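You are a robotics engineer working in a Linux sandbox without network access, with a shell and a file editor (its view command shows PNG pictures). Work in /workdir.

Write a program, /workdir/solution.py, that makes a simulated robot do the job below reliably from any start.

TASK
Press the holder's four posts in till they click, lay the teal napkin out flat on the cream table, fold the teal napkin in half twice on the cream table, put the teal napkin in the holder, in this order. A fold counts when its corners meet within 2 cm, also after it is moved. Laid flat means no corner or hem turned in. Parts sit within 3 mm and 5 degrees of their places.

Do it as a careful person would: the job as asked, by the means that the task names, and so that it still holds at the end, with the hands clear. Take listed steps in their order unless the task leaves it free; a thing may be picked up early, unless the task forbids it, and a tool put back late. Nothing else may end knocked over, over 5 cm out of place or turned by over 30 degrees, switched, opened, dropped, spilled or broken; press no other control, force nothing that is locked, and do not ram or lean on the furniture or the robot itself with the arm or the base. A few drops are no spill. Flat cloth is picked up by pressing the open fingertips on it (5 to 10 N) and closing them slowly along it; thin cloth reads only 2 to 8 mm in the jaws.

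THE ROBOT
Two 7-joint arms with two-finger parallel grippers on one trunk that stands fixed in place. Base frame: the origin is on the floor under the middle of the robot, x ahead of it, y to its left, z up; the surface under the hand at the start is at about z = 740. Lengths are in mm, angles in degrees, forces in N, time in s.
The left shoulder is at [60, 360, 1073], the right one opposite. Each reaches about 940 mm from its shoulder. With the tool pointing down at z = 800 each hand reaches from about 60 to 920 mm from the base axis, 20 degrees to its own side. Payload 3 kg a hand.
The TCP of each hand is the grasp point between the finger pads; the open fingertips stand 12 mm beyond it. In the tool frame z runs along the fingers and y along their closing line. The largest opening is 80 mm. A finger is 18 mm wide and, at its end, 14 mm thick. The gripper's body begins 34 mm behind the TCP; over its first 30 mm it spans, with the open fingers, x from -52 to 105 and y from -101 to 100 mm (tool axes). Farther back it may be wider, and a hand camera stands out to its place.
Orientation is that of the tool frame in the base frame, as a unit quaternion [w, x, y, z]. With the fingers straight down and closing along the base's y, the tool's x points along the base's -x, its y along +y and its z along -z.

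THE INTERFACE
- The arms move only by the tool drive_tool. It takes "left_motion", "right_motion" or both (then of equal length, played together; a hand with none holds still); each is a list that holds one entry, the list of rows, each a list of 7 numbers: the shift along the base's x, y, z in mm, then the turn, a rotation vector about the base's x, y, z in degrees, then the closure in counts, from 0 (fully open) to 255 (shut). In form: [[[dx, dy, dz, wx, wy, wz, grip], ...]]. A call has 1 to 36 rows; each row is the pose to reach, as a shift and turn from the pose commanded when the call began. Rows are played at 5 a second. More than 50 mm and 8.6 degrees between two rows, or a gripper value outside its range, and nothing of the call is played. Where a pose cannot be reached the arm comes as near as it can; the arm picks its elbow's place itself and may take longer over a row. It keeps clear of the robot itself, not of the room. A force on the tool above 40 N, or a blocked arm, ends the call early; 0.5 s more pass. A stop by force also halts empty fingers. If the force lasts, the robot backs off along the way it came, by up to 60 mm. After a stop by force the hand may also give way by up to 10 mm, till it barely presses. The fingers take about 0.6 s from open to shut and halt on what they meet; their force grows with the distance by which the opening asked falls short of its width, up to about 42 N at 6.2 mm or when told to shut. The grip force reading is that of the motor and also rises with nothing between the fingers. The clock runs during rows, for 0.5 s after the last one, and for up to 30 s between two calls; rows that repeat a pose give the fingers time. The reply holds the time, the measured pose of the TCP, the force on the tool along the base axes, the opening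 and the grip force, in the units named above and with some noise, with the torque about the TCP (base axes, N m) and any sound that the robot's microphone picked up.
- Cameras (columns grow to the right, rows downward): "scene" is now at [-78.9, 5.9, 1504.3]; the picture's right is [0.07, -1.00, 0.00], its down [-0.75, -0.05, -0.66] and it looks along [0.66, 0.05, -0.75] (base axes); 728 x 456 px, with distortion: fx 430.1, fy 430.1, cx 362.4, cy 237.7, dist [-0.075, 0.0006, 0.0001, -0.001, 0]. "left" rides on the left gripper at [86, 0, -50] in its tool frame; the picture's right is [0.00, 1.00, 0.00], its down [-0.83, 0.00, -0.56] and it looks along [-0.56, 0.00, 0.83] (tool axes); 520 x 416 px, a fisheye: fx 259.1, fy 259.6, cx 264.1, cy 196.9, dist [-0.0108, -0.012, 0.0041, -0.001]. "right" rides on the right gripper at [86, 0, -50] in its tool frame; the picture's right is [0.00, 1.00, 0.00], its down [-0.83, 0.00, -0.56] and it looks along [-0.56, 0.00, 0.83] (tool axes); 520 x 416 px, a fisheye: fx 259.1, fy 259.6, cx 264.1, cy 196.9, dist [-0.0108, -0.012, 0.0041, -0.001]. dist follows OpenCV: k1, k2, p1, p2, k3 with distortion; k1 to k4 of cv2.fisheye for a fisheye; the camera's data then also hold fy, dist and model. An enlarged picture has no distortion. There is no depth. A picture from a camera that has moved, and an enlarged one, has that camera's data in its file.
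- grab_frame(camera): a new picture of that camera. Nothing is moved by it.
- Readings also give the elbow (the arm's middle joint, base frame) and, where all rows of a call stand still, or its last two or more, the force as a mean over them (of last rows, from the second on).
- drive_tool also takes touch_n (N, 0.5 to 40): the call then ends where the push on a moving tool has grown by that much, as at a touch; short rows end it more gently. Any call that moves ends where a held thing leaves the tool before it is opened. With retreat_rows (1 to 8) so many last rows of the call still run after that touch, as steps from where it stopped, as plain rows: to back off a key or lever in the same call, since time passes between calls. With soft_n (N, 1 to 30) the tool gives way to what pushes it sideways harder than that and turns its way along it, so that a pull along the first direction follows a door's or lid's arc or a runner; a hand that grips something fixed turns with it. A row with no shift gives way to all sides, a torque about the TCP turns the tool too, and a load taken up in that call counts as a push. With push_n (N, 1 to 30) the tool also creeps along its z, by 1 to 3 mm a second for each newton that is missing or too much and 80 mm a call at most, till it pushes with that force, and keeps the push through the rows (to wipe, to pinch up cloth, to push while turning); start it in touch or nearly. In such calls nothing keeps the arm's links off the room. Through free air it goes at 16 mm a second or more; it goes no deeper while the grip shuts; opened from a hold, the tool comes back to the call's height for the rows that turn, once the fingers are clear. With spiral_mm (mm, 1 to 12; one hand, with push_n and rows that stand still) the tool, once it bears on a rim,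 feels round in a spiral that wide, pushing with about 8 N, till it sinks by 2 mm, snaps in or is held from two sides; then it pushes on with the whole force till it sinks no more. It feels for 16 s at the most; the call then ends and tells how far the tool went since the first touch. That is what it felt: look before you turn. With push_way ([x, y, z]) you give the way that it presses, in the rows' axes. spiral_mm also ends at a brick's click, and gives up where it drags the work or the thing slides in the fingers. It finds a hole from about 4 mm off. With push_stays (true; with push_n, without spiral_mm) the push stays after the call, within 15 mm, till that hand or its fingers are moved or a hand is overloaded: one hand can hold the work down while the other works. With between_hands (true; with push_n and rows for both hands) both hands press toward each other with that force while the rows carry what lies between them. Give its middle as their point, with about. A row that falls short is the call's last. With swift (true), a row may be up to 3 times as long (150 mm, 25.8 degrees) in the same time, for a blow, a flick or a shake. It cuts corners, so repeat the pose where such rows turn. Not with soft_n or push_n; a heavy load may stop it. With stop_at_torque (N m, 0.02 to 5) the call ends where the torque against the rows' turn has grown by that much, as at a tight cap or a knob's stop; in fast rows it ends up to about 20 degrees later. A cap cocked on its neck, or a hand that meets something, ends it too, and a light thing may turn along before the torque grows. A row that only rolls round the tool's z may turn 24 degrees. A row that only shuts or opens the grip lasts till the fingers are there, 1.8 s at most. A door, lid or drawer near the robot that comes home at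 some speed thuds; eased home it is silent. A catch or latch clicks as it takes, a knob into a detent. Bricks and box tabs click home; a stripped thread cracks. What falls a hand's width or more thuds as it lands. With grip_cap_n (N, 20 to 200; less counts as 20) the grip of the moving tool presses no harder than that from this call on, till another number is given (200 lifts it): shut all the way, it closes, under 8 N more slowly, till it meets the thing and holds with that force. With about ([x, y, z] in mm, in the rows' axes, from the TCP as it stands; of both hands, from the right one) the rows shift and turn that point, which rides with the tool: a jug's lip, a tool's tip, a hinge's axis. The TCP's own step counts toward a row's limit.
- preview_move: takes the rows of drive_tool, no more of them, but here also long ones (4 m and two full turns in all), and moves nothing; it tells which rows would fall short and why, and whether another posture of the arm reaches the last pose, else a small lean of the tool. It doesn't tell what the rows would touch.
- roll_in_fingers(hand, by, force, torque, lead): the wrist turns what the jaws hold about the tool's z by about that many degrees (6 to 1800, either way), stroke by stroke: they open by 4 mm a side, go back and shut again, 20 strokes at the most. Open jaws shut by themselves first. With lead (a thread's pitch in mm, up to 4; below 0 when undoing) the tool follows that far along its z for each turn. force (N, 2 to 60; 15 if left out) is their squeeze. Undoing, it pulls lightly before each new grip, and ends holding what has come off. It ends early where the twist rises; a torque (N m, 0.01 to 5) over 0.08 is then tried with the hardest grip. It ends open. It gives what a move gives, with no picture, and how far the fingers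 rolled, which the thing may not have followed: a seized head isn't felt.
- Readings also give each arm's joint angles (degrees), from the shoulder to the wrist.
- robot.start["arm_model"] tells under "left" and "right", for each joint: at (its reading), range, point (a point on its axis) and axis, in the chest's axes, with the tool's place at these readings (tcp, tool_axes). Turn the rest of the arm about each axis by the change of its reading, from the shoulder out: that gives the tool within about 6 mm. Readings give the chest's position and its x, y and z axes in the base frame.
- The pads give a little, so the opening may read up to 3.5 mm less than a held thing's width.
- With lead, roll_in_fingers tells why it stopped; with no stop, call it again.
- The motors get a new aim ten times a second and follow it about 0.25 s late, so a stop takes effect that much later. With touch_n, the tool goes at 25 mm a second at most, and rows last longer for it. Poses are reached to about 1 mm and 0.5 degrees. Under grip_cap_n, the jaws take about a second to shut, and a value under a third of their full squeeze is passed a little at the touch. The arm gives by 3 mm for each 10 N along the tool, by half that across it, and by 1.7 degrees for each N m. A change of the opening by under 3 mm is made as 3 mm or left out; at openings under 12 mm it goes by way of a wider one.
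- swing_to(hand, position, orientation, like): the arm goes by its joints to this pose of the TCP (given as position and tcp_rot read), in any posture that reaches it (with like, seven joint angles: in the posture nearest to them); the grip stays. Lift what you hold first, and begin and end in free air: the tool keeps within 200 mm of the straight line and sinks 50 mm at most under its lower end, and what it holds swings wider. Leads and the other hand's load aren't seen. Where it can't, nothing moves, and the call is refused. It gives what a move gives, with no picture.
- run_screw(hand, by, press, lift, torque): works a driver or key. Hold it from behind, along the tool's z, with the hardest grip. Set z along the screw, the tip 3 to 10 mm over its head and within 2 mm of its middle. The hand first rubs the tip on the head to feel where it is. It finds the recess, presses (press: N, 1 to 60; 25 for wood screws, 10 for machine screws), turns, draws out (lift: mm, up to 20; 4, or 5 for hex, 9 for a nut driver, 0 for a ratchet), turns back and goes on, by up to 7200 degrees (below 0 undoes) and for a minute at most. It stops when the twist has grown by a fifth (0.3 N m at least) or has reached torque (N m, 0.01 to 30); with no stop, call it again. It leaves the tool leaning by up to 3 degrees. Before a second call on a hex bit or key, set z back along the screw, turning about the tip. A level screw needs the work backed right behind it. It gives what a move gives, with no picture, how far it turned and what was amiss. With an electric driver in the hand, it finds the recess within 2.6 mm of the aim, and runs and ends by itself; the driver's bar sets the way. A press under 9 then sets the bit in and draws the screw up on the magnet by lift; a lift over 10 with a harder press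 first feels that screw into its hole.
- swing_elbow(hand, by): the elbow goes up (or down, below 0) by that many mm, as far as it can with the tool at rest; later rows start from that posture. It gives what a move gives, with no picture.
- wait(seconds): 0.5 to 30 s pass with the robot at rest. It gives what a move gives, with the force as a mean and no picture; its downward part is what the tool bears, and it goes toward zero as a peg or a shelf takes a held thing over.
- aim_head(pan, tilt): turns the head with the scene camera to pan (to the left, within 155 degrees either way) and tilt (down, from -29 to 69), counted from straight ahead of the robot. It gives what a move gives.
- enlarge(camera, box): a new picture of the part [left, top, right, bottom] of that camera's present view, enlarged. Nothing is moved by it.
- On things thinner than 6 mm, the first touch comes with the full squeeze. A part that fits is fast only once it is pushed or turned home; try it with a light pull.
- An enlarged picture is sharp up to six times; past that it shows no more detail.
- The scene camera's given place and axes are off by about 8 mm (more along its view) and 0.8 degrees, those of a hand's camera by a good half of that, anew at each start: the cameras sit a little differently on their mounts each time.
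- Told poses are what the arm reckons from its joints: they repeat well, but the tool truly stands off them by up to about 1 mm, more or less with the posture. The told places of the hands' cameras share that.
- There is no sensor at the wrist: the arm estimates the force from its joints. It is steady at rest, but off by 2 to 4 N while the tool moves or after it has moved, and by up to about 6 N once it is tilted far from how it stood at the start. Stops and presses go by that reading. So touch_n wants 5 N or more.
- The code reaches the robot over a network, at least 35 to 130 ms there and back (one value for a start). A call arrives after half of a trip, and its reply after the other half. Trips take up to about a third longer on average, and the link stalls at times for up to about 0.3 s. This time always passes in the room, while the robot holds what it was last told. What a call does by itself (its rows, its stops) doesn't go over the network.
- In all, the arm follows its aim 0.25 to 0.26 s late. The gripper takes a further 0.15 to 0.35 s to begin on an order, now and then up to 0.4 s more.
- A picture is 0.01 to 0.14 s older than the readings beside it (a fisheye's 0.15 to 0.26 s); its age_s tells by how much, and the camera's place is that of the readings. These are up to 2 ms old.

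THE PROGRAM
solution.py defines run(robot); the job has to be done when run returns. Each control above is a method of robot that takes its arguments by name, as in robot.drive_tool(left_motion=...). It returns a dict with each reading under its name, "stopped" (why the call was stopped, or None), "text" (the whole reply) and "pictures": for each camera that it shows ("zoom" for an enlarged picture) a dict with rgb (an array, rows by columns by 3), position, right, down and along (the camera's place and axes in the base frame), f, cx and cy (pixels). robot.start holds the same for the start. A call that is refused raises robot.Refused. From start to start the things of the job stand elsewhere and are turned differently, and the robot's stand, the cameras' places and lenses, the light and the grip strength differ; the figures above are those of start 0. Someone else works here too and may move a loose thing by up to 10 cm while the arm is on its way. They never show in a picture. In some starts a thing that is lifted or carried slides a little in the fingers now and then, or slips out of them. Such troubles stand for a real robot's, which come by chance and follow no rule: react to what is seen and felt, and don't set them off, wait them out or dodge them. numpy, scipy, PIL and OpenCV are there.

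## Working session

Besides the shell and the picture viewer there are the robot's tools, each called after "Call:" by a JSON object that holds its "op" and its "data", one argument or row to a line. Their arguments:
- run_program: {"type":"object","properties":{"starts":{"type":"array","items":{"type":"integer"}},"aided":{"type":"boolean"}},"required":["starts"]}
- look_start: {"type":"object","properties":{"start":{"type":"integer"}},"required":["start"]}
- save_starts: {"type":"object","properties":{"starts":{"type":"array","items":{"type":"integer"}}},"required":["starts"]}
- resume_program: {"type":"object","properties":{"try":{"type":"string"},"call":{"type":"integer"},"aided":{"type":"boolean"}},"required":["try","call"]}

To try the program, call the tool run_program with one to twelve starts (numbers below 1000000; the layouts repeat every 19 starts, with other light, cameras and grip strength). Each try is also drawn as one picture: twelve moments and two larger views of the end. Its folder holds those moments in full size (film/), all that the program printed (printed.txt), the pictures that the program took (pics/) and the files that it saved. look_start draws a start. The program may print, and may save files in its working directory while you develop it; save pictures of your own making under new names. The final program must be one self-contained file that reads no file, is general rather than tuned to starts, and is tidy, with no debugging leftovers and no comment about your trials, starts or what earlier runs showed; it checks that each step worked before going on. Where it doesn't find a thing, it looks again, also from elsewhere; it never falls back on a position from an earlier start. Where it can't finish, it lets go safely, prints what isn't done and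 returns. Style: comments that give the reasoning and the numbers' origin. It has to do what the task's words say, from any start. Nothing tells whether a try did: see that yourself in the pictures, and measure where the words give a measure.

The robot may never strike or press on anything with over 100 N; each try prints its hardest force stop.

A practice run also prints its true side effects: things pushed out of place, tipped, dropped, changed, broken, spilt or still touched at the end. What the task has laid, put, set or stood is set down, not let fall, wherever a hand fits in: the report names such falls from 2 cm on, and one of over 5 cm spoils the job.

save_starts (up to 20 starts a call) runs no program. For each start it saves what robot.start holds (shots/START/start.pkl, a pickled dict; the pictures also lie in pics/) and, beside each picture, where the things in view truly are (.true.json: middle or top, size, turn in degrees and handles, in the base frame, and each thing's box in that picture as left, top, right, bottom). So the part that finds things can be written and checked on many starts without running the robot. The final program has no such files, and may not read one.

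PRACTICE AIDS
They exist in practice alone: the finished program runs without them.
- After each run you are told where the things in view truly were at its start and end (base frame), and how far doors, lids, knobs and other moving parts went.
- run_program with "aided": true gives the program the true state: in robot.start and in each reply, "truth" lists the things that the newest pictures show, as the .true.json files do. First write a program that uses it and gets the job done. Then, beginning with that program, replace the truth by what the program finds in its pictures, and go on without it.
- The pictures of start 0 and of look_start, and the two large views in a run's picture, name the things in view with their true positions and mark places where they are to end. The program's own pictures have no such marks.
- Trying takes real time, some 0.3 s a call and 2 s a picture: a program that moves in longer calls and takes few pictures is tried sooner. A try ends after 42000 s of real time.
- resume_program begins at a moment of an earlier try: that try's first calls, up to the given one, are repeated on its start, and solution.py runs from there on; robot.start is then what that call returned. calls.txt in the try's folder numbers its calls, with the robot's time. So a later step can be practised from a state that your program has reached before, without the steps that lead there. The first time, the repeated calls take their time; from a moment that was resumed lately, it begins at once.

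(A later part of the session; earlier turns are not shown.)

View /workdir/v/a.png

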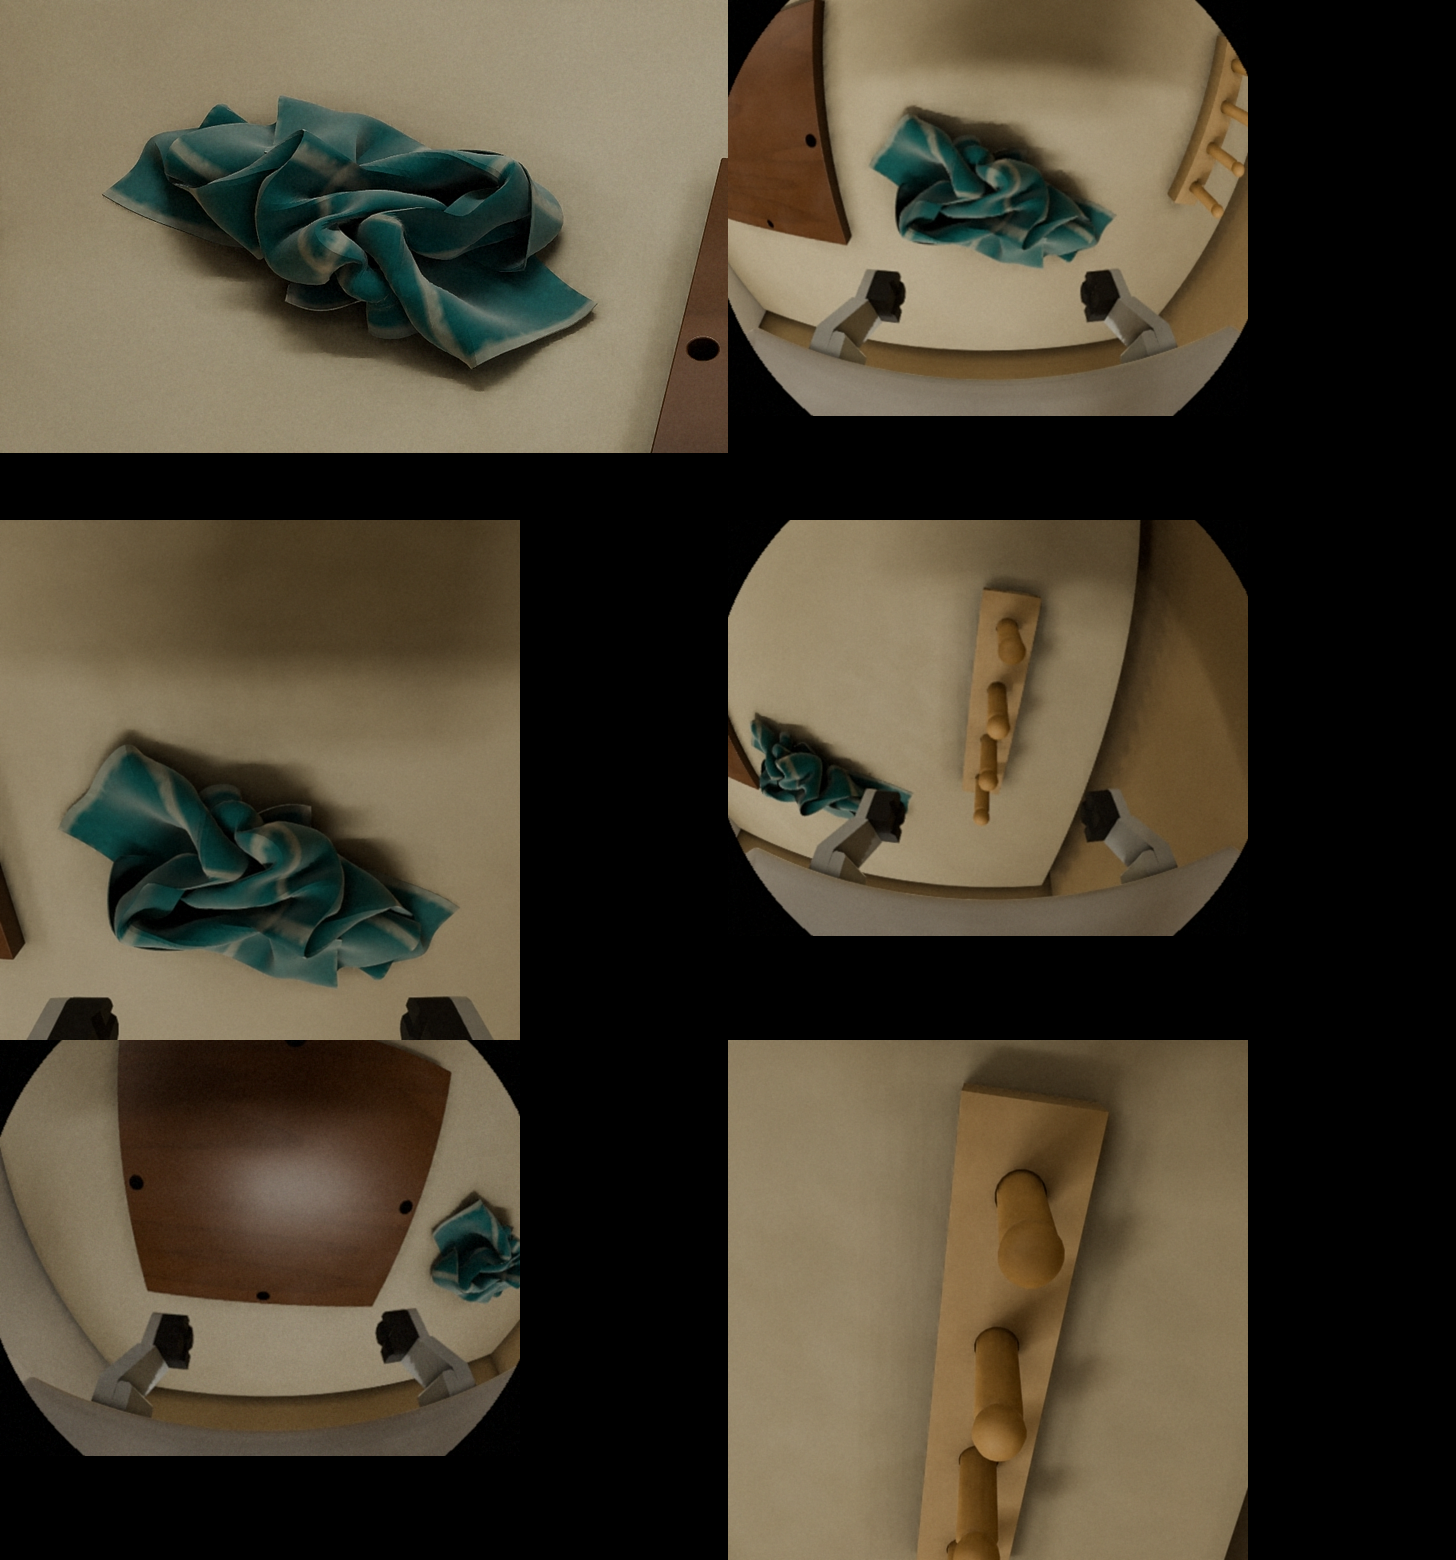

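```bash
cd /workdir; cat > src/layouts.py <<'E'
import json, numpy as np
def layout(i):
    th={}; posts=[]
    for c in ['scene','left','right']:
        for x in json.load(open(f'/workdir/shots/{i}/pics/000_{c}.true.json'))['things']:
            if 'post' in x['name']:
                if x['centre'] not in posts: posts.append(x['centre'])
            else: th[x['name']]=x
    th['posts']=posts
    return th
def rect(c,size,yaw):
    a=np.radians(yaw); u=np.array([np.cos(a),np.sin(a)]); v=np.array([-u[1],u[0]])
    return np.array([np.array(c[:2])+sx*u*size[0]/2+sy*v*size[1]/2 for sx,sy in [(-1,-1),(1,-1),(1,1),(-1,1)]])
E
python3 - <<'E'
import sys; sys.path.insert(0,'/workdir/src')
from layouts import *
import cv2
S=0.25
def px(p): return (int((650-p[1])*S),int((1150-p[0])*S))
tiles=[]
for i in range(19):
    L=layout(i); im=np.full((290,300,3),255,np.uint8)
    def poly(P,col): cv2.polylines(im,[np.array([px(p) for p in P])],True,col,1,cv2.LINE_AA)
    t=L['cream table']; T=rect(t['top'],t['size'],t['yaw']); poly(T,(0,0,0))
    h=L['napkin holder']; H=rect(h['centre'],h['size'],h['yaw']); poly(H,(0,0,160))
    b=L['drilled block']; B=rect(b['centre'],b['size'],b['yaw']); poly(B,(0,140,200))
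    n=L['teal napkin']; poly(n['corners'],(140,140,0))
    for s in (360,-360):
        cv2.circle(im,px((60,s)),3,(0,0,0),-1); cv2.circle(im,px((60,s)),int(830*S),(200,200,200),1)
    # biggest free square
    res=5
    xs=np.arange(T[:,0].min()-20,T[:,0].max()+20,res); ys=np.arange(T[:,1].min()-20,T[:,1].max()+20,res)
    best=(0,)
    for a in range(0,90,3):
        R=np.array([[np.cos(np.radians(a)),np.sin(np.radians(a))],[-np.sin(np.radians(a)),np.cos(np.radians(a))]])
        m=np.zeros((400,400),np.uint8)
        f=lambda P:np.round((P-t['top'][:2])@R.T/res+200).astype(np.int32)
        cv2.fillPoly(m,[f(T)],1); cv2.fillPoly(m,[f(H)],0); cv2.fillPoly(m,[f(B)],0)
        d=cv2.distanceTransform(m,cv2.DIST_C,3)
        k=np.unravel_index(d.argmax(),d.shape)
        if d.max()*2*res>best[0]: best=(d.max()*2*res,a,(np.array([k[1],k[0]])-200)*res@R+t['top'][:2])
    poly(rect(best[2],[best[0]]*2,best[1]),(0,200,0))
    cv2.putText(im,f'{i}: {best[0]:.0f}',(5,280),0,.5,(0,0,0))
    tiles.append(im)
tiles.append(tiles[0]*0)
cv2.imwrite('/workdir/v/a.png',np.vstack([np.hstack(tiles[k:k+5]) for k in range(0,20,5)]))
E
```

```text
(no output)
```

View /workdir/v/a.png

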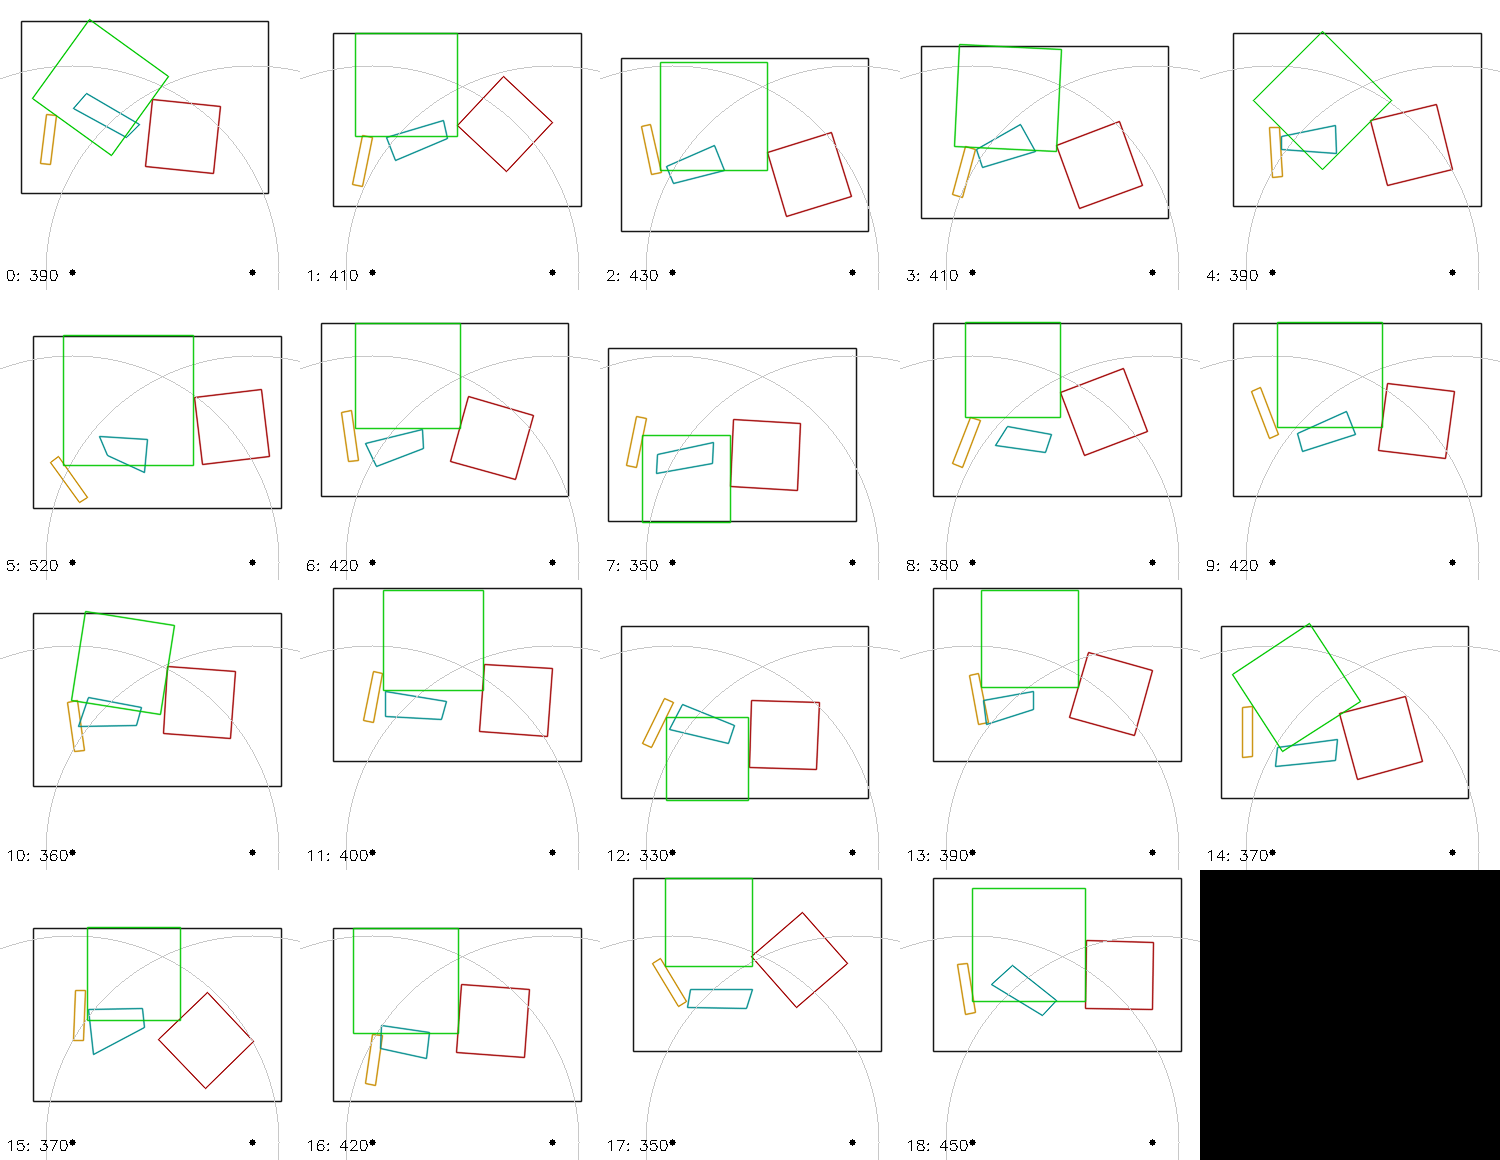

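```bash
cd /workdir; cat > src/base0.py <<'E'
import math, time, pickle
import numpy as np
import cv2
from scipy.spatial.transform import Rotation as Rot
np.set_printoptions(precision=1, suppress=True, linewidth=200)
DOWN = np.array([[-1., 0, 0], [0, 1, 0], [0, 0, -1]])
def rz(deg):
    return Rot.from_euler('z', deg, degrees=True).as_matrix()
def rv(axis, deg):
    a=np.asarray(axis,float); return Rot.from_rotvec(a/np.linalg.norm(a)*math.radians(deg)).as_matrix()
def q2m(q):
    return Rot.from_quat([q[1], q[2], q[3], q[0]]).as_matrix()
def counts(w): return int(round(255*(1-w/80.)))
class Bot:
    def __init__(s, robot):
        s.r = robot; s.last = dict(robot.start)
        s.grip = {h: (255 if s.last[h+'_width']<20 else counts(min(80,s.last[h+'_width']))) for h in ('left','right')}
    def pos(s, h): return np.array(s.last[h + '_position'], float)
    def rot(s, h): return q2m(s.last[h + '_tcp_rot'])
    def note(s, rep):
        s.last.update(rep)
        if rep['stopped']: print('   stopped:', rep['stopped'])
        return rep
    def st(s,h,tag=''):
        l=s.last; print(tag,h,'t',l['time_s'],s.pos(h),'F',l[h+'_wrist_force'],'w',l[h+'_width'],'gf',l[h+'_grasp_force'])
    def move(s, speed=45., n=1, hold=0, **kw):
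        goals = {h: kw.pop(h) for h in ('left', 'right') if h in kw}
        d = {}
        for h, (p, R, g) in goals.items():
            dp = np.zeros(3) if p is None else np.asarray(p, float) - s.pos(h)
            w = np.zeros(3) if R is None else Rot.from_matrix(R @ s.rot(h).T).as_rotvec(degrees=True)
            g0=s.grip[h]
            if g is not None: s.grip[h] = g
            d[h] = (dp, w, g0)
            n = max(n, math.ceil(np.linalg.norm(dp) / speed), math.ceil(np.linalg.norm(w) / 8.))
        done=0
        while done<n:
            m=min(n-done,36-hold)
            ks=list(range(1,m+1))+[m]*hold
            rows = {h + '_motion': [[[*(dp * k / n), *(w * k / n), int(round(g0+(s.grip[h]-g0)*(done+k)/n))] for k in ks]] for h, (dp, w, g0) in d.items()}
            rep=s.note(s.r.drive_tool(**rows, **kw)); done+=m
            if rep['stopped']: break
        return rep
    def truth(s,name,cam=None):
        if cam: s.note(s.r.grab_frame(camera=cam))
        t=s.last['truth']
        t=t['things'] if isinstance(t,dict) else t
        return [x for x in t if x['name']==name]
    def nap(s,cam='scene',tag=''):
        n=s.truth('teal napkin',cam)
        if not n: print('no napkin'); return
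        n=n[0]; print(tag,'napkin',np.array(n['own_corners']).astype(int).tolist(),n['lies_open'],n['top_z'],{k:v for k,v in n.items() if k not in('own_corners','lies_open','top_z','corners','name','centre','box')}); return np.array(n['own_corners'])
E
cat src/base0.py > solution.py; cat >> solution.py <<'E'
def pinch(b,h,p,R,w=40):
    b.move(**{h:([p[0],p[1],860],R,counts(w))})
    b.move(**{h:([p[0],p[1],770],R,None)})
    b.move(**{h:([p[0],p[1],745],R,None)},touch_n=5); b.st(h,'touch')
    r=b.move(**{h:(None,None,None)},n=3,push_n=7); b.st(h,'push')
    r=b.move(**{h:(None,None,255)},n=8,hold=3,push_n=7); b.st(h,'closed'); print(r['text'])
def run(robot):
    b = Bot(robot)
    t=time.time()
    c=b.nap(None)
    cen=np.array(b.truth('teal napkin')[0]['centre'])
    u=(cen-c[3]); u[2]=0; u/=np.linalg.norm(u)
    pinch(b,'left',c[3]+u*20,rz(60)@DOWN)
    b.note(robot.grab_frame(camera='left'))
    b.move(left=(b.pos('left')+[0,0,100],None,None)); b.st('left')
    b.nap(None,'nopic'); b.nap('left'); print(time.time()-t)
    b.move(left=([600,200,1150],None,None),right=([500,-300,1000],None,None)); b.st('left')
    b.nap(); print(time.time()-t)
    b.move(left=([600,200,1350],None,None)); b.st('left')
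    b.nap(); print(time.time()-t)
    b.note(robot.wait(seconds=3))
    b.nap(); print(time.time()-t)
E
cat > src/sheet.py <<'E'
import sys,glob,cv2,numpy as np,os
# usage: sheet.py run cols width [filters...]
run=sys.argv[1]; cols=int(sys.argv[2]); W=int(sys.argv[3]); flt=sys.argv[4:]
d=glob.glob(f'/workdir/runs/{run}*')[0]
fs=sorted(glob.glob(d+'/pics/*.png'))+sorted(f for f in glob.glob(d+'/*.png')+glob.glob(d+'/*/*.png')+glob.glob(d+'/*.jpg') if 'film' not in f and '/pics/' not in f)
fs=[f for f in fs if '/000_' not in f]
def ok(f):
    b=os.path.basename(f)
    for x in flt:
        if '-' in x and x.replace('-','').isdigit():
            lo,hi=map(int,x.split('-')); n=b.split('_')[0]
            if n.isdigit() and lo<=int(n)<=hi: return True
        elif x in b: return True
    return not flt
fs=[f for f in fs if ok(f)]
ims=[cv2.imread(f) for f in fs]
H=max(int(i.shape[0]*min(W/i.shape[1],W*.8/i.shape[0])) for i in ims)+1
out=[]
for f,im in zip(fs,ims):
    s=min(W/im.shape[1],W*.8/im.shape[0]); im=cv2.resize(im,None,fx=s,fy=s,interpolation=cv2.INTER_AREA)
    if '/pics/' in f: im=np.clip(255*(im/255.)**.75,0,255).astype(np.uint8)
    o=np.zeros((H,W,3),np.uint8); o[:im.shape[0],:im.shape[1]]=im[:H,:W]
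    cv2.putText(o,os.path.basename(f)[:-4],(3,14),0,.45,(0,255,255),1); out.append(o)
while len(out)%cols: out.append(out[0]*0)
cv2.imwrite('/workdir/v/a.png',np.vstack([np.hstack(out[k:k+cols]) for k in range(0,len(out),cols)]))
print(len(fs),'pictures')
E
```

```text
(no output)
```

Call:
{"op": "run_program", "data": {
  "starts": [0],
  "aided": true
}}

```text
start 0: the program ran to its end; ended at 19 s after 14 calls; force stops 0; side effects: nh napkin is still touched; picture: runs/004_start0/film.png
truly, at the start (base frame, mm): napkin holder middle [604.0, -82.0, 749.0], turned -96.0 degrees; beech post middle [518.0, 465.0, 778.0], turned -97.0 degrees; beech post middle [568.0, 459.0, 778.0], turned -97.0 degrees; beech post middle [617.0, 452.0, 778.0], turned -97.0 degrees; beech post middle [667.0, 446.0, 778.0], turned -97.0 degrees; teal napkin middle [692.0, 213.0, 761.0], its own corners [[635.0, 243.0, 756.0], [653.0, 93.0, 747.0], [706.0, 264.0, 787.0], [718.0, 358.0, 741.0]], 20% lying open; cream table top [720.0, 70.0, 740.0], turned -90.0 degrees; holder top [604.0, -82.0, 758.0], turned -96.0 degrees; drilled block middle [592.0, 456.0, 749.0], turned -97.0 degrees
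truly, at the end (base frame, mm): napkin holder middle [604.0, -82.0, 749.0], turned -96.0 degrees; beech post middle [518.0, 465.0, 778.0], turned -97.0 degrees; beech post middle [568.0, 459.0, 778.0], turned -97.0 degrees; beech post middle [617.0, 452.0, 778.0], turned -97.0 degrees; beech post middle [667.0, 446.0, 778.0], turned -97.0 degrees; teal napkin middle [592.0, 185.0, 1091.0], its own corners [[564.0, 264.0, 1029.0], [649.0, 122.0, 876.0], [590.0, 273.0, 983.0], [605.0, 208.0, 1340.0]], 13% lying open; cream table top [720.0, 70.0, 740.0], turned -90.0 degrees; holder top [604.0, -82.0, 758.0], turned -96.0 degrees; drink can middle [648.0, -570.0, 968.0], turned -120.0 degrees; drink can ring pull middle [653.0, -573.0, 1024.0], turned to -0.0 degrees (shut 0.0, open 100.0)
truly, parts that move: drink can ring pull turns from 0 (shut) to 100 (open) degrees: -0 at the start, -0 to -0 on the way, -0 at the end
 napkin [[635, 243, 756], [653, 93, 747], [706, 264, 787], [718, 358, 741]] 0.2 816.0 {}
   stopped: stopped in row 1 (left hand): the force on the tool changed by as much as was asked; the commanded pose now lies on the row's line, as far along as the tool got
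touch left t 4.9 [714.5 338.9 754.8] F [0.8, -0.5, 3.3] w 40.1 gf 0.1
push left t 6.2 [714.6 338.8 754.3] F [0.7, -0.1, 6.9] w 40.1 gf 0.1
closed left t 10.1 [715.  338.8 754.3] F [1.6, -0.1, 7.7] w 1.7 gf 42.6
time_s: 10.1
left_position: [715.0, 338.8, 754.3]
left_tcp_rot: [0.002, -0.5, 0.866, -0.002]
left_wrist_force: [1.6, -0.1, 7.7]
left_mean force: [1.89, -0.88, 7.18]
left_ft_torque: [-0.09, 0.21, -0.11]
left_width: 1.7
left_grasp_force: 42.6
left_joint angles: [-0.5, 45.9, 2.5, 100.3, -3.1, 33.6, 63.7]
left_elbow: [343.9, 359.0, 1234.0]
right_position: [693.0, -49.9, 1047.3]
right_tcp_rot: [0.0, 0.001, 1.0, 0.0]
right_wrist_force: [0.4, 0.6, -0.3]
right_mean force: [0.33, 0.67, -0.26]
right_ft_torque: [-0.19, 0.2, -0.08]
right_width: 79.9
right_grasp_force: 0.1
right_joint angles: [23.2, 29.6, 3.7, 80.3, -2.0, 70.1, 27.2]
right_elbow: [267.0, -265.0, 1307.1]
left joints allow a turn about the tool's z of: [300.0, -90.0]
chest position: [-0.1, -0.2, 1073.0]
chest axes: [[1.0, 0.0, 0.0002], [0.0, 1.0, 0.0001], [-0.0002, -0.0001, 1.0]]
head pan, tilt: [3.9, 48.5]
 left t 11.3 [713.1 338.7 851.5] F [0.7, -0.4, 1.8] w 1.7 gf 42.1
nopic napkin [[633, 242, 756], [653, 94, 747], [748, 296, 756], [718, 347, 840]] 0.21 851.0 {}
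 napkin [[633, 242, 756], [653, 94, 747], [748, 296, 756], [718, 347, 840]] 0.21 851.0 {}
33.19278883934021
 left t 13.5 [ 601.1  200.  1149.8] F [0.0, -0.8, 0.1] w 1.7 gf 42.2
 napkin [[522, 232, 828], [676, 106, 741], [531, 248, 786], [606, 208, 1139]] 0.16 1149.0 {}
42.51145529747009
 left t 15.1 [ 599.2  199.6 1350.7] F [1.0, -0.8, 0.1] w 1.7 gf 41.8
 napkin [[587, 268, 1029], [632, 106, 878], [610, 277, 985], [604, 208, 1339]] 0.13 1350.0 {}
49.82832050323486
 napkin [[565, 264, 1029], [649, 122, 876], [591, 273, 983], [605, 208, 1340]] 0.13 1350.0 {}
60.5958206653595
```

```bash
cd /workdir; python3 src/sheet.py 004 3 500
```

```text
5 pictures
```

View /workdir/v/a.png

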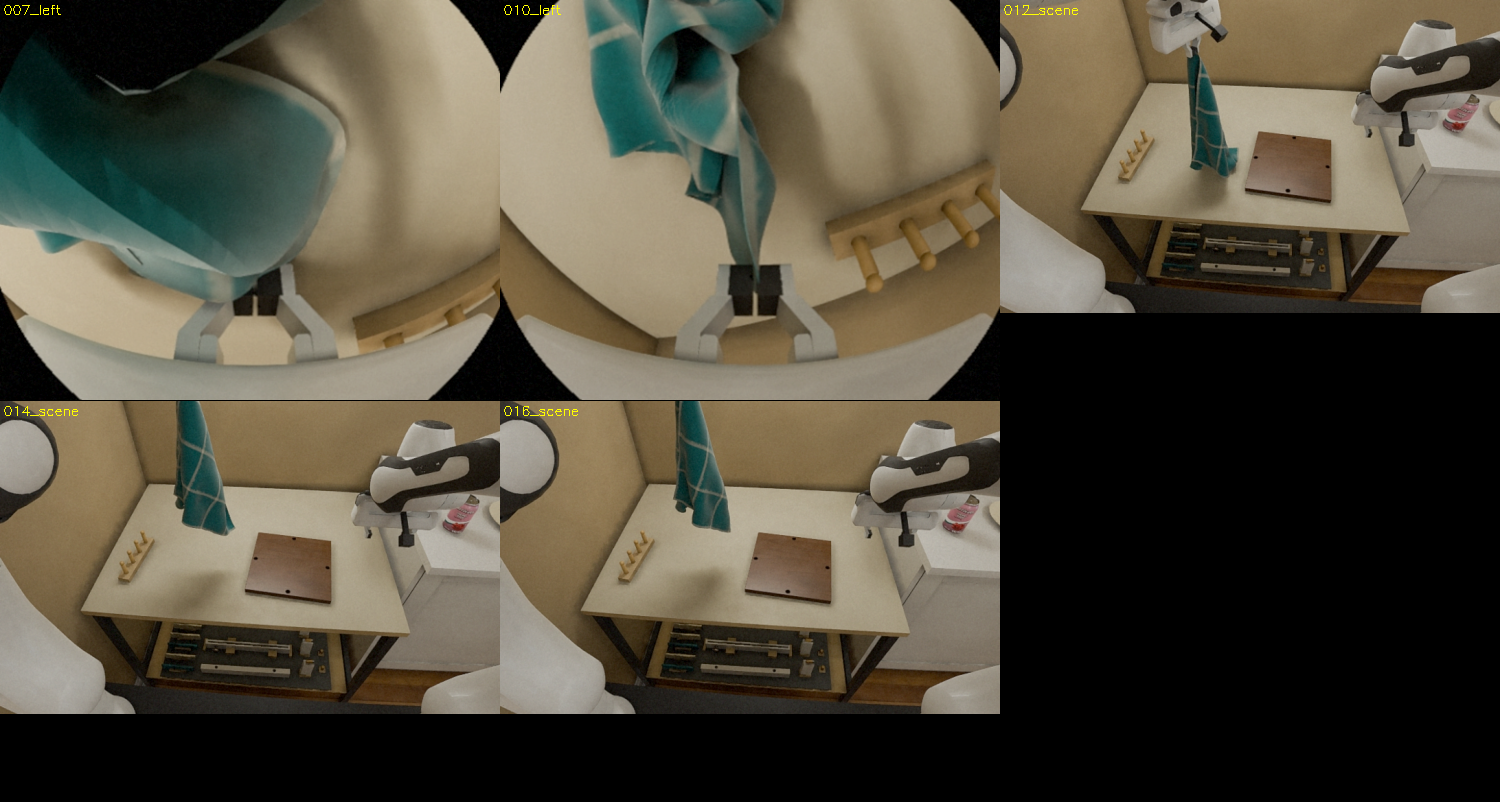

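View /workdir/runs/004_start0/film.png

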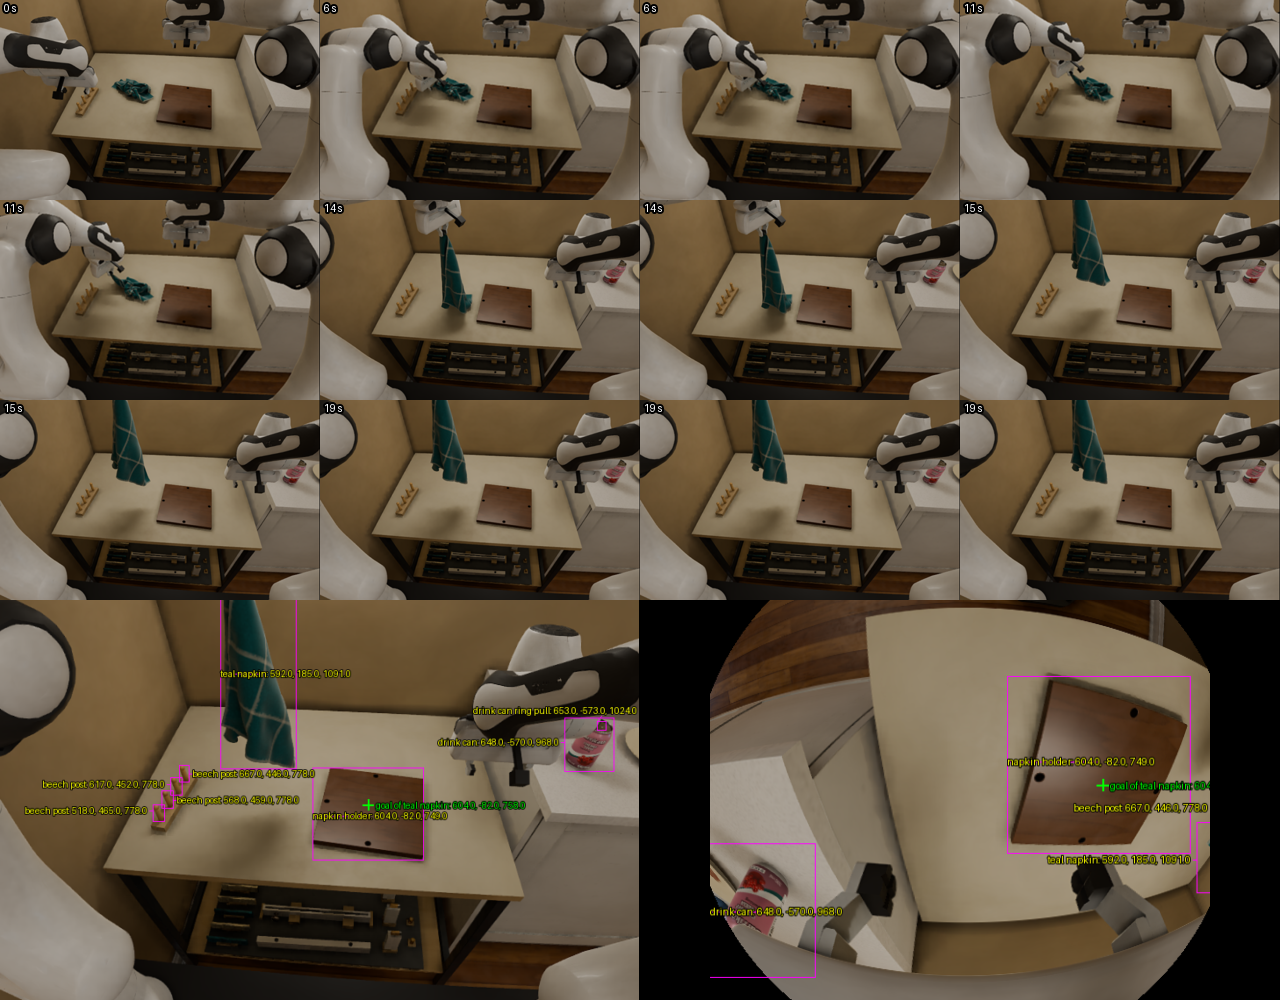

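```bash
cd /workdir; cat >> src/base0.py <<'E'
def pinch(b,goals,w=30,z0=850,F=7):
    b.move(**{h:([p[0],p[1],z0],R,counts(w)) for h,(p,R) in goals.items()})
    b.move(**{h:([p[0],p[1],762],R,None) for h,(p,R) in goals.items()})
    for h in goals:
        b.move(**{h:(None,None,None)},n=3,push_n=F); b.st(h,'push')
        b.move(**{h:(None,None,255)},n=6,hold=2,push_n=F); b.st(h,'closed')
def zoom(b,p,half=260):
    pic=b.r.start['pictures']['scene'] if 'scene' in b.r.start['pictures'] else b.r.grab_frame(camera='scene')['pictures']['scene']
    d=np.array(p)-pic['position']; z=d@pic['along']; u=pic['cx']+pic['f']*d@pic['right']/z; v=pic['cy']+pic['f']*d@pic['down']/z
    r=half*pic['f']/z
    return b.note(b.r.enlarge(camera='scene',box=[int(max(0,u-r*1.3)),int(max(0,v-r*.85)),int(min(728,u+r*1.3)),int(min(456,v+r*.85))]))
E
cat src/base0.py > solution.py; cat >> solution.py <<'E'
def run(robot):
    b = Bot(robot)
    t=time.time()
    c=b.nap(None)
    cen=np.array(b.truth('teal napkin')[0]['centre'])
    def inn(k):
        u=(cen-c[k]); u[2]=0; u/=np.linalg.norm(u); return c[k]+u*20
    zoom(b,cen,130)
    pinch(b,{'left':(inn(3),rv([1,0,0],-15)@rz(-90)@DOWN),'right':(inn(1),rv([1,0,0],20)@rz(90)@DOWN)})
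    b.move(left=(b.pos('left')+[0,0,150],None,None),right=(b.pos('right')+[0,0,150],None,None))
    y=130; x=620
    b.move(left=([x,y+200,1080],None,None),right=([x,y-200,1080],None,None))
    for s in (215,225,232,239):
        b.move(left=([x,y+s,1080],None,None),right=([x,y-s,1080],None,None),hold=2); b.st('left',s); b.st('right')
        if b.last['right_wrist_force'][1]-b.last['left_wrist_force'][1]>8: break
    s-=8
    zoom(b,[x,y,950]); b.nap(None)
    b.note(robot.grab_frame(camera='left'))
    b.move(left=([x+30,y+s,1010],None,None),right=([x+30,y-s,1010],None,None))
    b.move(left=([x-240,y+s,770],None,None),right=([x-240,y-s,770],None,None),speed=30)
    b.move(left=(None,None,counts(30)),right=(None,None,counts(30)),hold=2)
    b.move(left=([x-240,y+s+30,900],None,None),right=([x-240,y-s-100,900],None,None))
    zoom(b,[x-120,y,740]); b.nap(None); print(time.time()-t)
E
```

```text
(no output)
```

Call:
{"op": "run_program", "data": {
  "starts": [5,18,9],
  "aided": true
}}

```text
start 5: the program ran to its end; ended at 33 s after 20 calls; force stops 1, the hardest at 69 N; side effects: none; picture: runs/005_start5/film.png
truly, at the start (base frame, mm): napkin holder middle [602.0, -277.0, 749.0], turned 7.0 degrees; beech post middle [330.0, 329.0, 778.0], turned -54.0 degrees; beech post middle [370.0, 358.0, 778.0], turned -54.0 degrees; beech post middle [411.0, 387.0, 778.0], turned -54.0 degrees; beech post middle [452.0, 417.0, 778.0], turned -54.0 degrees; teal napkin middle [506.0, 133.0, 764.0], its own corners [[424.0, 162.0, 741.0], [468.0, 17.0, 742.0], [467.0, 158.0, 798.0], [529.0, 254.0, 741.0]], 18% lying open; cream table top [620.0, 20.0, 740.0], turned -90.0 degrees; holder top [602.0, -277.0, 758.0], turned 7.0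 degrees; drilled block middle [391.0, 373.0, 749.0], turned -54.0 degrees
truly, at the end (base frame, mm): napkin holder middle [602.0, -277.0, 749.0], turned 7.0 degrees; beech post middle [311.0, 329.0, 778.0], turned -52.0 degrees; beech post middle [352.0, 358.0, 779.0], turned -50.0 degrees; beech post middle [392.0, 386.0, 778.0], turned -51.0 degrees; beech post middle [434.0, 415.0, 778.0], turned -55.0 degrees; teal napkin middle [521.0, 324.0, 758.0], its own corners [[591.0, 398.0, 745.0], [601.0, 223.0, 741.0], [492.0, 427.0, 741.0], [412.0, 344.0, 741.0]], 22% lying open; cream table top [620.0, 20.0, 740.0], turned -90.0 degrees; holder top [602.0, -277.0, 758.0], turned 7.0 degrees; drilled block middle [372.0, 372.0, 749.0], turned -55.0 degrees
 napkin [[424, 162, 741], [468, 17, 742], [467, 158, 798], [529, 254, 741]] 0.18 815.0 {}
push left t 5.1 [525.6 232.5 756.3] F [3.4, 3.5, 4.3] w 29.5 gf 0.0
closed left t 9.2 [525.9 231.7 756.7] F [3.1, 2.9, 5.2] w 1.4 gf 39.3
push right t 10.4 [473.6  37.1 757.8] F [0.5, -2.7, 1.2] w 29.9 gf 0.0
closed right t 14.5 [475.3  39.1 756.2] F [1.6, -3.2, 6.2] w 0.0 gf 31.0
215 left t 20.2 [ 619.5  344.9 1079.5] F [0.3, 0.0, -0.6] w 1.4 gf 39.8
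 right t 20.2 [ 620.6  -84.8 1080.2] F [-0.5, -3.5, 1.6] w 0.0 gf 30.8
225 left t 21.4 [ 619.9  355.2 1080.4] F [-0.3, 1.4, 0.3] w 1.4 gf 40.4
 right t 21.4 [ 620.1  -95.2 1079.6] F [-0.2, -2.0, 1.3] w 0.0 gf 30.6
232 left t 22.5 [ 620.1  361.6 1080.2] F [1.3, 1.5, -1.2] w 1.4 gf 39.8
 right t 22.5 [ 619.3 -101.7 1080.5] F [-1.1, -3.9, 0.7] w 0.0 gf 31.1
239 left t 23.7 [ 620.4  369.3 1079.5] F [2.0, 0.9, -1.5] w 1.4 gf 39.5
 right t 23.7 [ 620.2 -109.5 1079.2] F [2.2, -1.1, 0.6] w 0.0 gf 31.2
 napkin [[618, 376, 774], [626, 216, 741], [671, 290, 958], [615, 378, 1019]] 0.12 1081.0 {}
   stopped: stopped in row 13 (left hand): the force on the tool passed its limit at 69 N (the readings are from after the stop); the commanded pose is now the measured one
 napkin [[591, 398, 745], [601, 223, 741], [492, 427, 741], [412, 344, 741]] 0.22 789.0 {}
111.6081018447876

start 18: the program ran to its end; ended at 31 s after 17 calls; force stops 0; side effects: nh napkin on the floor; picture: runs/005_start18/film.png
truly, at the start (base frame, mm): napkin holder middle [729.0, -228.0, 749.0], turned 179.0 degrees; beech post middle [601.0, 374.0, 778.0], turned -81.0 degrees; beech post middle [650.0, 382.0, 778.0], turned -81.0 degrees; beech post middle [700.0, 389.0, 778.0], turned -81.0 degrees; beech post middle [749.0, 397.0, 778.0], turned -81.0 degrees; teal napkin middle [659.0, 144.0, 759.0], its own corners [[580.0, 145.0, 752.0], [627.0, 26.0, 741.0], [686.0, 213.0, 778.0], [682.0, 274.0, 741.0]], 21% lying open; cream table top [770.0, 20.0, 740.0], turned -90.0 degrees; holder top [729.0, -228.0, 758.0], turned 179.0 degrees; drilled block middle [675.0, 385.0, 749.0], turned -81.0 degrees
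truly, at the end (base frame, mm): napkin holder middle [729.0, -228.0, 749.0], turned 179.0 degrees; beech post middle [601.0, 374.0, 778.0], turned -81.0 degrees; beech post middle [650.0, 382.0, 778.0], turned -81.0 degrees; beech post middle [700.0, 389.0, 778.0], turned -81.0 degrees; beech post middle [749.0, 397.0, 778.0], turned -81.0 degrees; teal napkin middle [337.0, -269.0, 12.0], its own corners [[223.0, -78.0, 11.0], [405.0, -310.0, 1.0], [379.0, -200.0, 3.0], [381.0, -367.0, 14.0]], 26% lying open; cream table top [770.0, 20.0, 740.0], turned -90.0 degrees; holder top [729.0, -228.0, 758.0], turned 179.0 degrees; drilled block middle [675.0, 385.0, 749.0], turned -81.0 degrees
 napkin [[580, 145, 752], [627, 26, 741], [686, 213, 778], [682, 274, 741]] 0.21 806.0 {}
push left t 5.7 [680.2 253.7 763.7] F [-1.3, -0.7, 6.6] w 30.0 gf 0.5
closed left t 13.4 [679.5 252.1 756. ] F [-0.3, -0.7, 7.6] w 2.7 gf 4.7
push right t 14.6 [633.4  48.7 755.6] F [0.2, -2.2, 6.3] w 30.0 gf 0.1
closed right t 18.4 [634.1  50.1 755.6] F [1.7, -0.3, 7.6] w 1.8 gf 42.3
215 left t 22.5 [ 619.8  340.  1080.8] F [0.0, -15.5, -2.7] w 1.8 gf 42.3
 right t 22.5 [ 618.7  -80.5 1080.8] F [-1.0, 15.9, -1.8] w 1.5 gf 42.0
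 napkin [[599, 202, 848], [608, -93, 946], [616, 86, 945], [586, 319, 1035]] 0.15 1096.0 {}
 napkin [[223, -78, 11], [405, -310, 1], [379, -200, 3], [381, -367, 14]] 0.26 47.0 {}
108.8907310962677

start 9: the program ran to its end; ended at 31 s after 20 calls; force stops 0; side effects: none; picture: runs/005_start9/film.png
truly, at the start (base frame, mm): napkin holder middle [627.0, -216.0, 749.0], turned -7.0 degrees; beech post middle [588.0, 363.0, 778.0], turned -69.0 degrees; beech post middle [634.0, 382.0, 778.0], turned -69.0 degrees; beech post middle [681.0, 400.0, 778.0], turned -69.0 degrees; beech post middle [727.0, 418.0, 778.0], turned -69.0 degrees; teal napkin middle [584.0, 126.0, 763.0], its own corners [[520.0, 113.0, 741.0], [644.0, 35.0, 742.0], [511.0, 170.0, 769.0], [506.0, 239.0, 741.0]], 17% lying open; cream table top [670.0, 20.0, 740.0], turned -90.0 degrees; holder top [627.0, -216.0, 758.0], turned -7.0 degrees; drilled block middle [658.0, 391.0, 749.0], turned -69.0 degrees
truly, at the end (base frame, mm): napkin holder middle [627.0, -216.0, 749.0], turned -7.0 degrees; beech post middle [588.0, 363.0, 778.0], turned -69.0 degrees; beech post middle [634.0, 382.0, 778.0], turned -69.0 degrees; beech post middle [681.0, 400.0, 778.0], turned -69.0 degrees; beech post middle [727.0, 418.0, 778.0], turned -69.0 degrees; teal napkin middle [449.0, -53.0, 759.0], its own corners [[582.0, -103.0, 759.0], [438.0, -160.0, 741.0], [428.0, -88.0, 741.0], [561.0, 73.0, 758.0]], 23% lying open; cream table top [670.0, 20.0, 740.0], turned -90.0 degrees; holder top [627.0, -216.0, 758.0], turned -7.0 degrees; drilled block middle [658.0, 391.0, 749.0], turned -69.0 degrees
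 napkin [[520, 113, 741], [644, 35, 742], [511, 170, 769], [506, 239, 741]] 0.17 800.0 {}
push left t 5.5 [518.4 220.7 755.7] F [-0.4, -0.9, 2.9] w 30.0 gf 0.0
closed left t 8.1 [519.2 220.3 756. ] F [0.4, -2.1, 6.4] w 0.0 gf 31.3
push right t 9.2 [632.4  53.1 758.5] F [-0.5, -1.4, 2.1] w 30.0 gf 0.2
closed right t 13.0 [633.7  54.4 757.8] F [0.5, -1.0, 7.7] w 2.7 gf 41.2
215 left t 17.6 [ 619.9  344.4 1080.7] F [0.6, -2.0, -0.7] w 0.0 gf 32.0
 right t 17.6 [ 620.3  -84.4 1080. ] F [1.1, -0.3, -0.1] w 2.7 gf 41.2
225 left t 18.7 [ 620.1  355.6 1080.2] F [-1.2, -1.8, -1.7] w 0.0 gf 31.9
 right t 18.7 [ 619.5  -95.7 1080. ] F [1.4, 0.3, 1.9] w 2.7 gf 41.3
232 left t 19.9 [ 620.1  361.4 1079.1] F [1.6, -1.9, -0.5] w 0.0 gf 32.3
 right t 19.9 [ 620.2 -101.5 1081.1] F [0.7, -0.5, 0.3] w 2.7 gf 40.9
239 left t 21.1 [ 619.9  369.1 1080.4] F [1.0, -2.6, -0.3] w 0.0 gf 31.4
 right t 21.1 [ 620.2 -108.9 1079. ] F [2.7, 0.5, 0.6] w 2.7 gf 41.0
 napkin [[588, -123, 845], [636, -142, 931], [555, -115, 965], [614, -3, 833]] 0.1 1101.0 {}
 napkin [[582, -103, 759], [438, -160, 741], [428, -88, 741], [561, 73, 758]] 0.23 802.0 {}
119.73381423950195
```

```bash
cd /workdir; cat > src/sheet.py <<'E'
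import sys,glob,cv2,numpy as np,os
# usage: sheet.py runglob cols width [filters...]
run=sys.argv[1]; cols=int(sys.argv[2]); W=int(sys.argv[3]); flt=sys.argv[4:]
fs=[]
for d in sorted(glob.glob(f'/workdir/runs/{run}*') if '_start' not in run else glob.glob(f'/workdir/runs/{run}')):
    fs+=sorted(glob.glob(d+'/pics/*.png'))+sorted(f for f in glob.glob(d+'/*.png')+glob.glob(d+'/*/*.png')+glob.glob(d+'/*.jpg') if 'film' not in f and '/pics/' not in f)
fs=[f for f in fs if '/pics/000_' not in f]
def ok(f):
    b=os.path.basename(f)
    for x in flt:
        if '-' in x and x.replace('-','').isdigit():
            lo,hi=map(int,x.split('-')); n=b.split('_')[0]
            if n.isdigit() and lo<=int(n)<=hi and '/pics/' in f: return True
        elif x in b: return True
    return not flt
fs=[f for f in fs if ok(f)]
ims=[cv2.imread(f) for f in fs]
A=float(os.environ.get('A',.8))
H=max(int(i.shape[0]*min(W/i.shape[1],W*A/i.shape[0])) for i in ims)+1
out=[]
for f,im in zip(fs,ims):
    s=min(W/im.shape[1],W*A/im.shape[0]); im=cv2.resize(im,None,fx=s,fy=s,interpolation=cv2.INTER_AREA)
    if '/pics/' in f: im=np.clip(255*(im/255.)**.75,0,255).astype(np.uint8)
    o=np.zeros((H,W,3),np.uint8); o[:im.shape[0],:im.shape[1]]=im[:H,:W]
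    cv2.putText(o,f.split('/')[3].split('start')[-1]+':'+os.path.basename(f)[:-4],(3,14),0,.45,(0,255,255),1); out.append(o)
while len(out)%cols: out.append(out[0]*0)
cv2.imwrite('/workdir/v/a.png',np.vstack([np.hstack(out[k:k+cols]) for k in range(0,len(out),cols)]))
print(len(fs),'pictures')
E
A=.66 python3 src/sheet.py 005 4 380
```

```text
12 pictures
```

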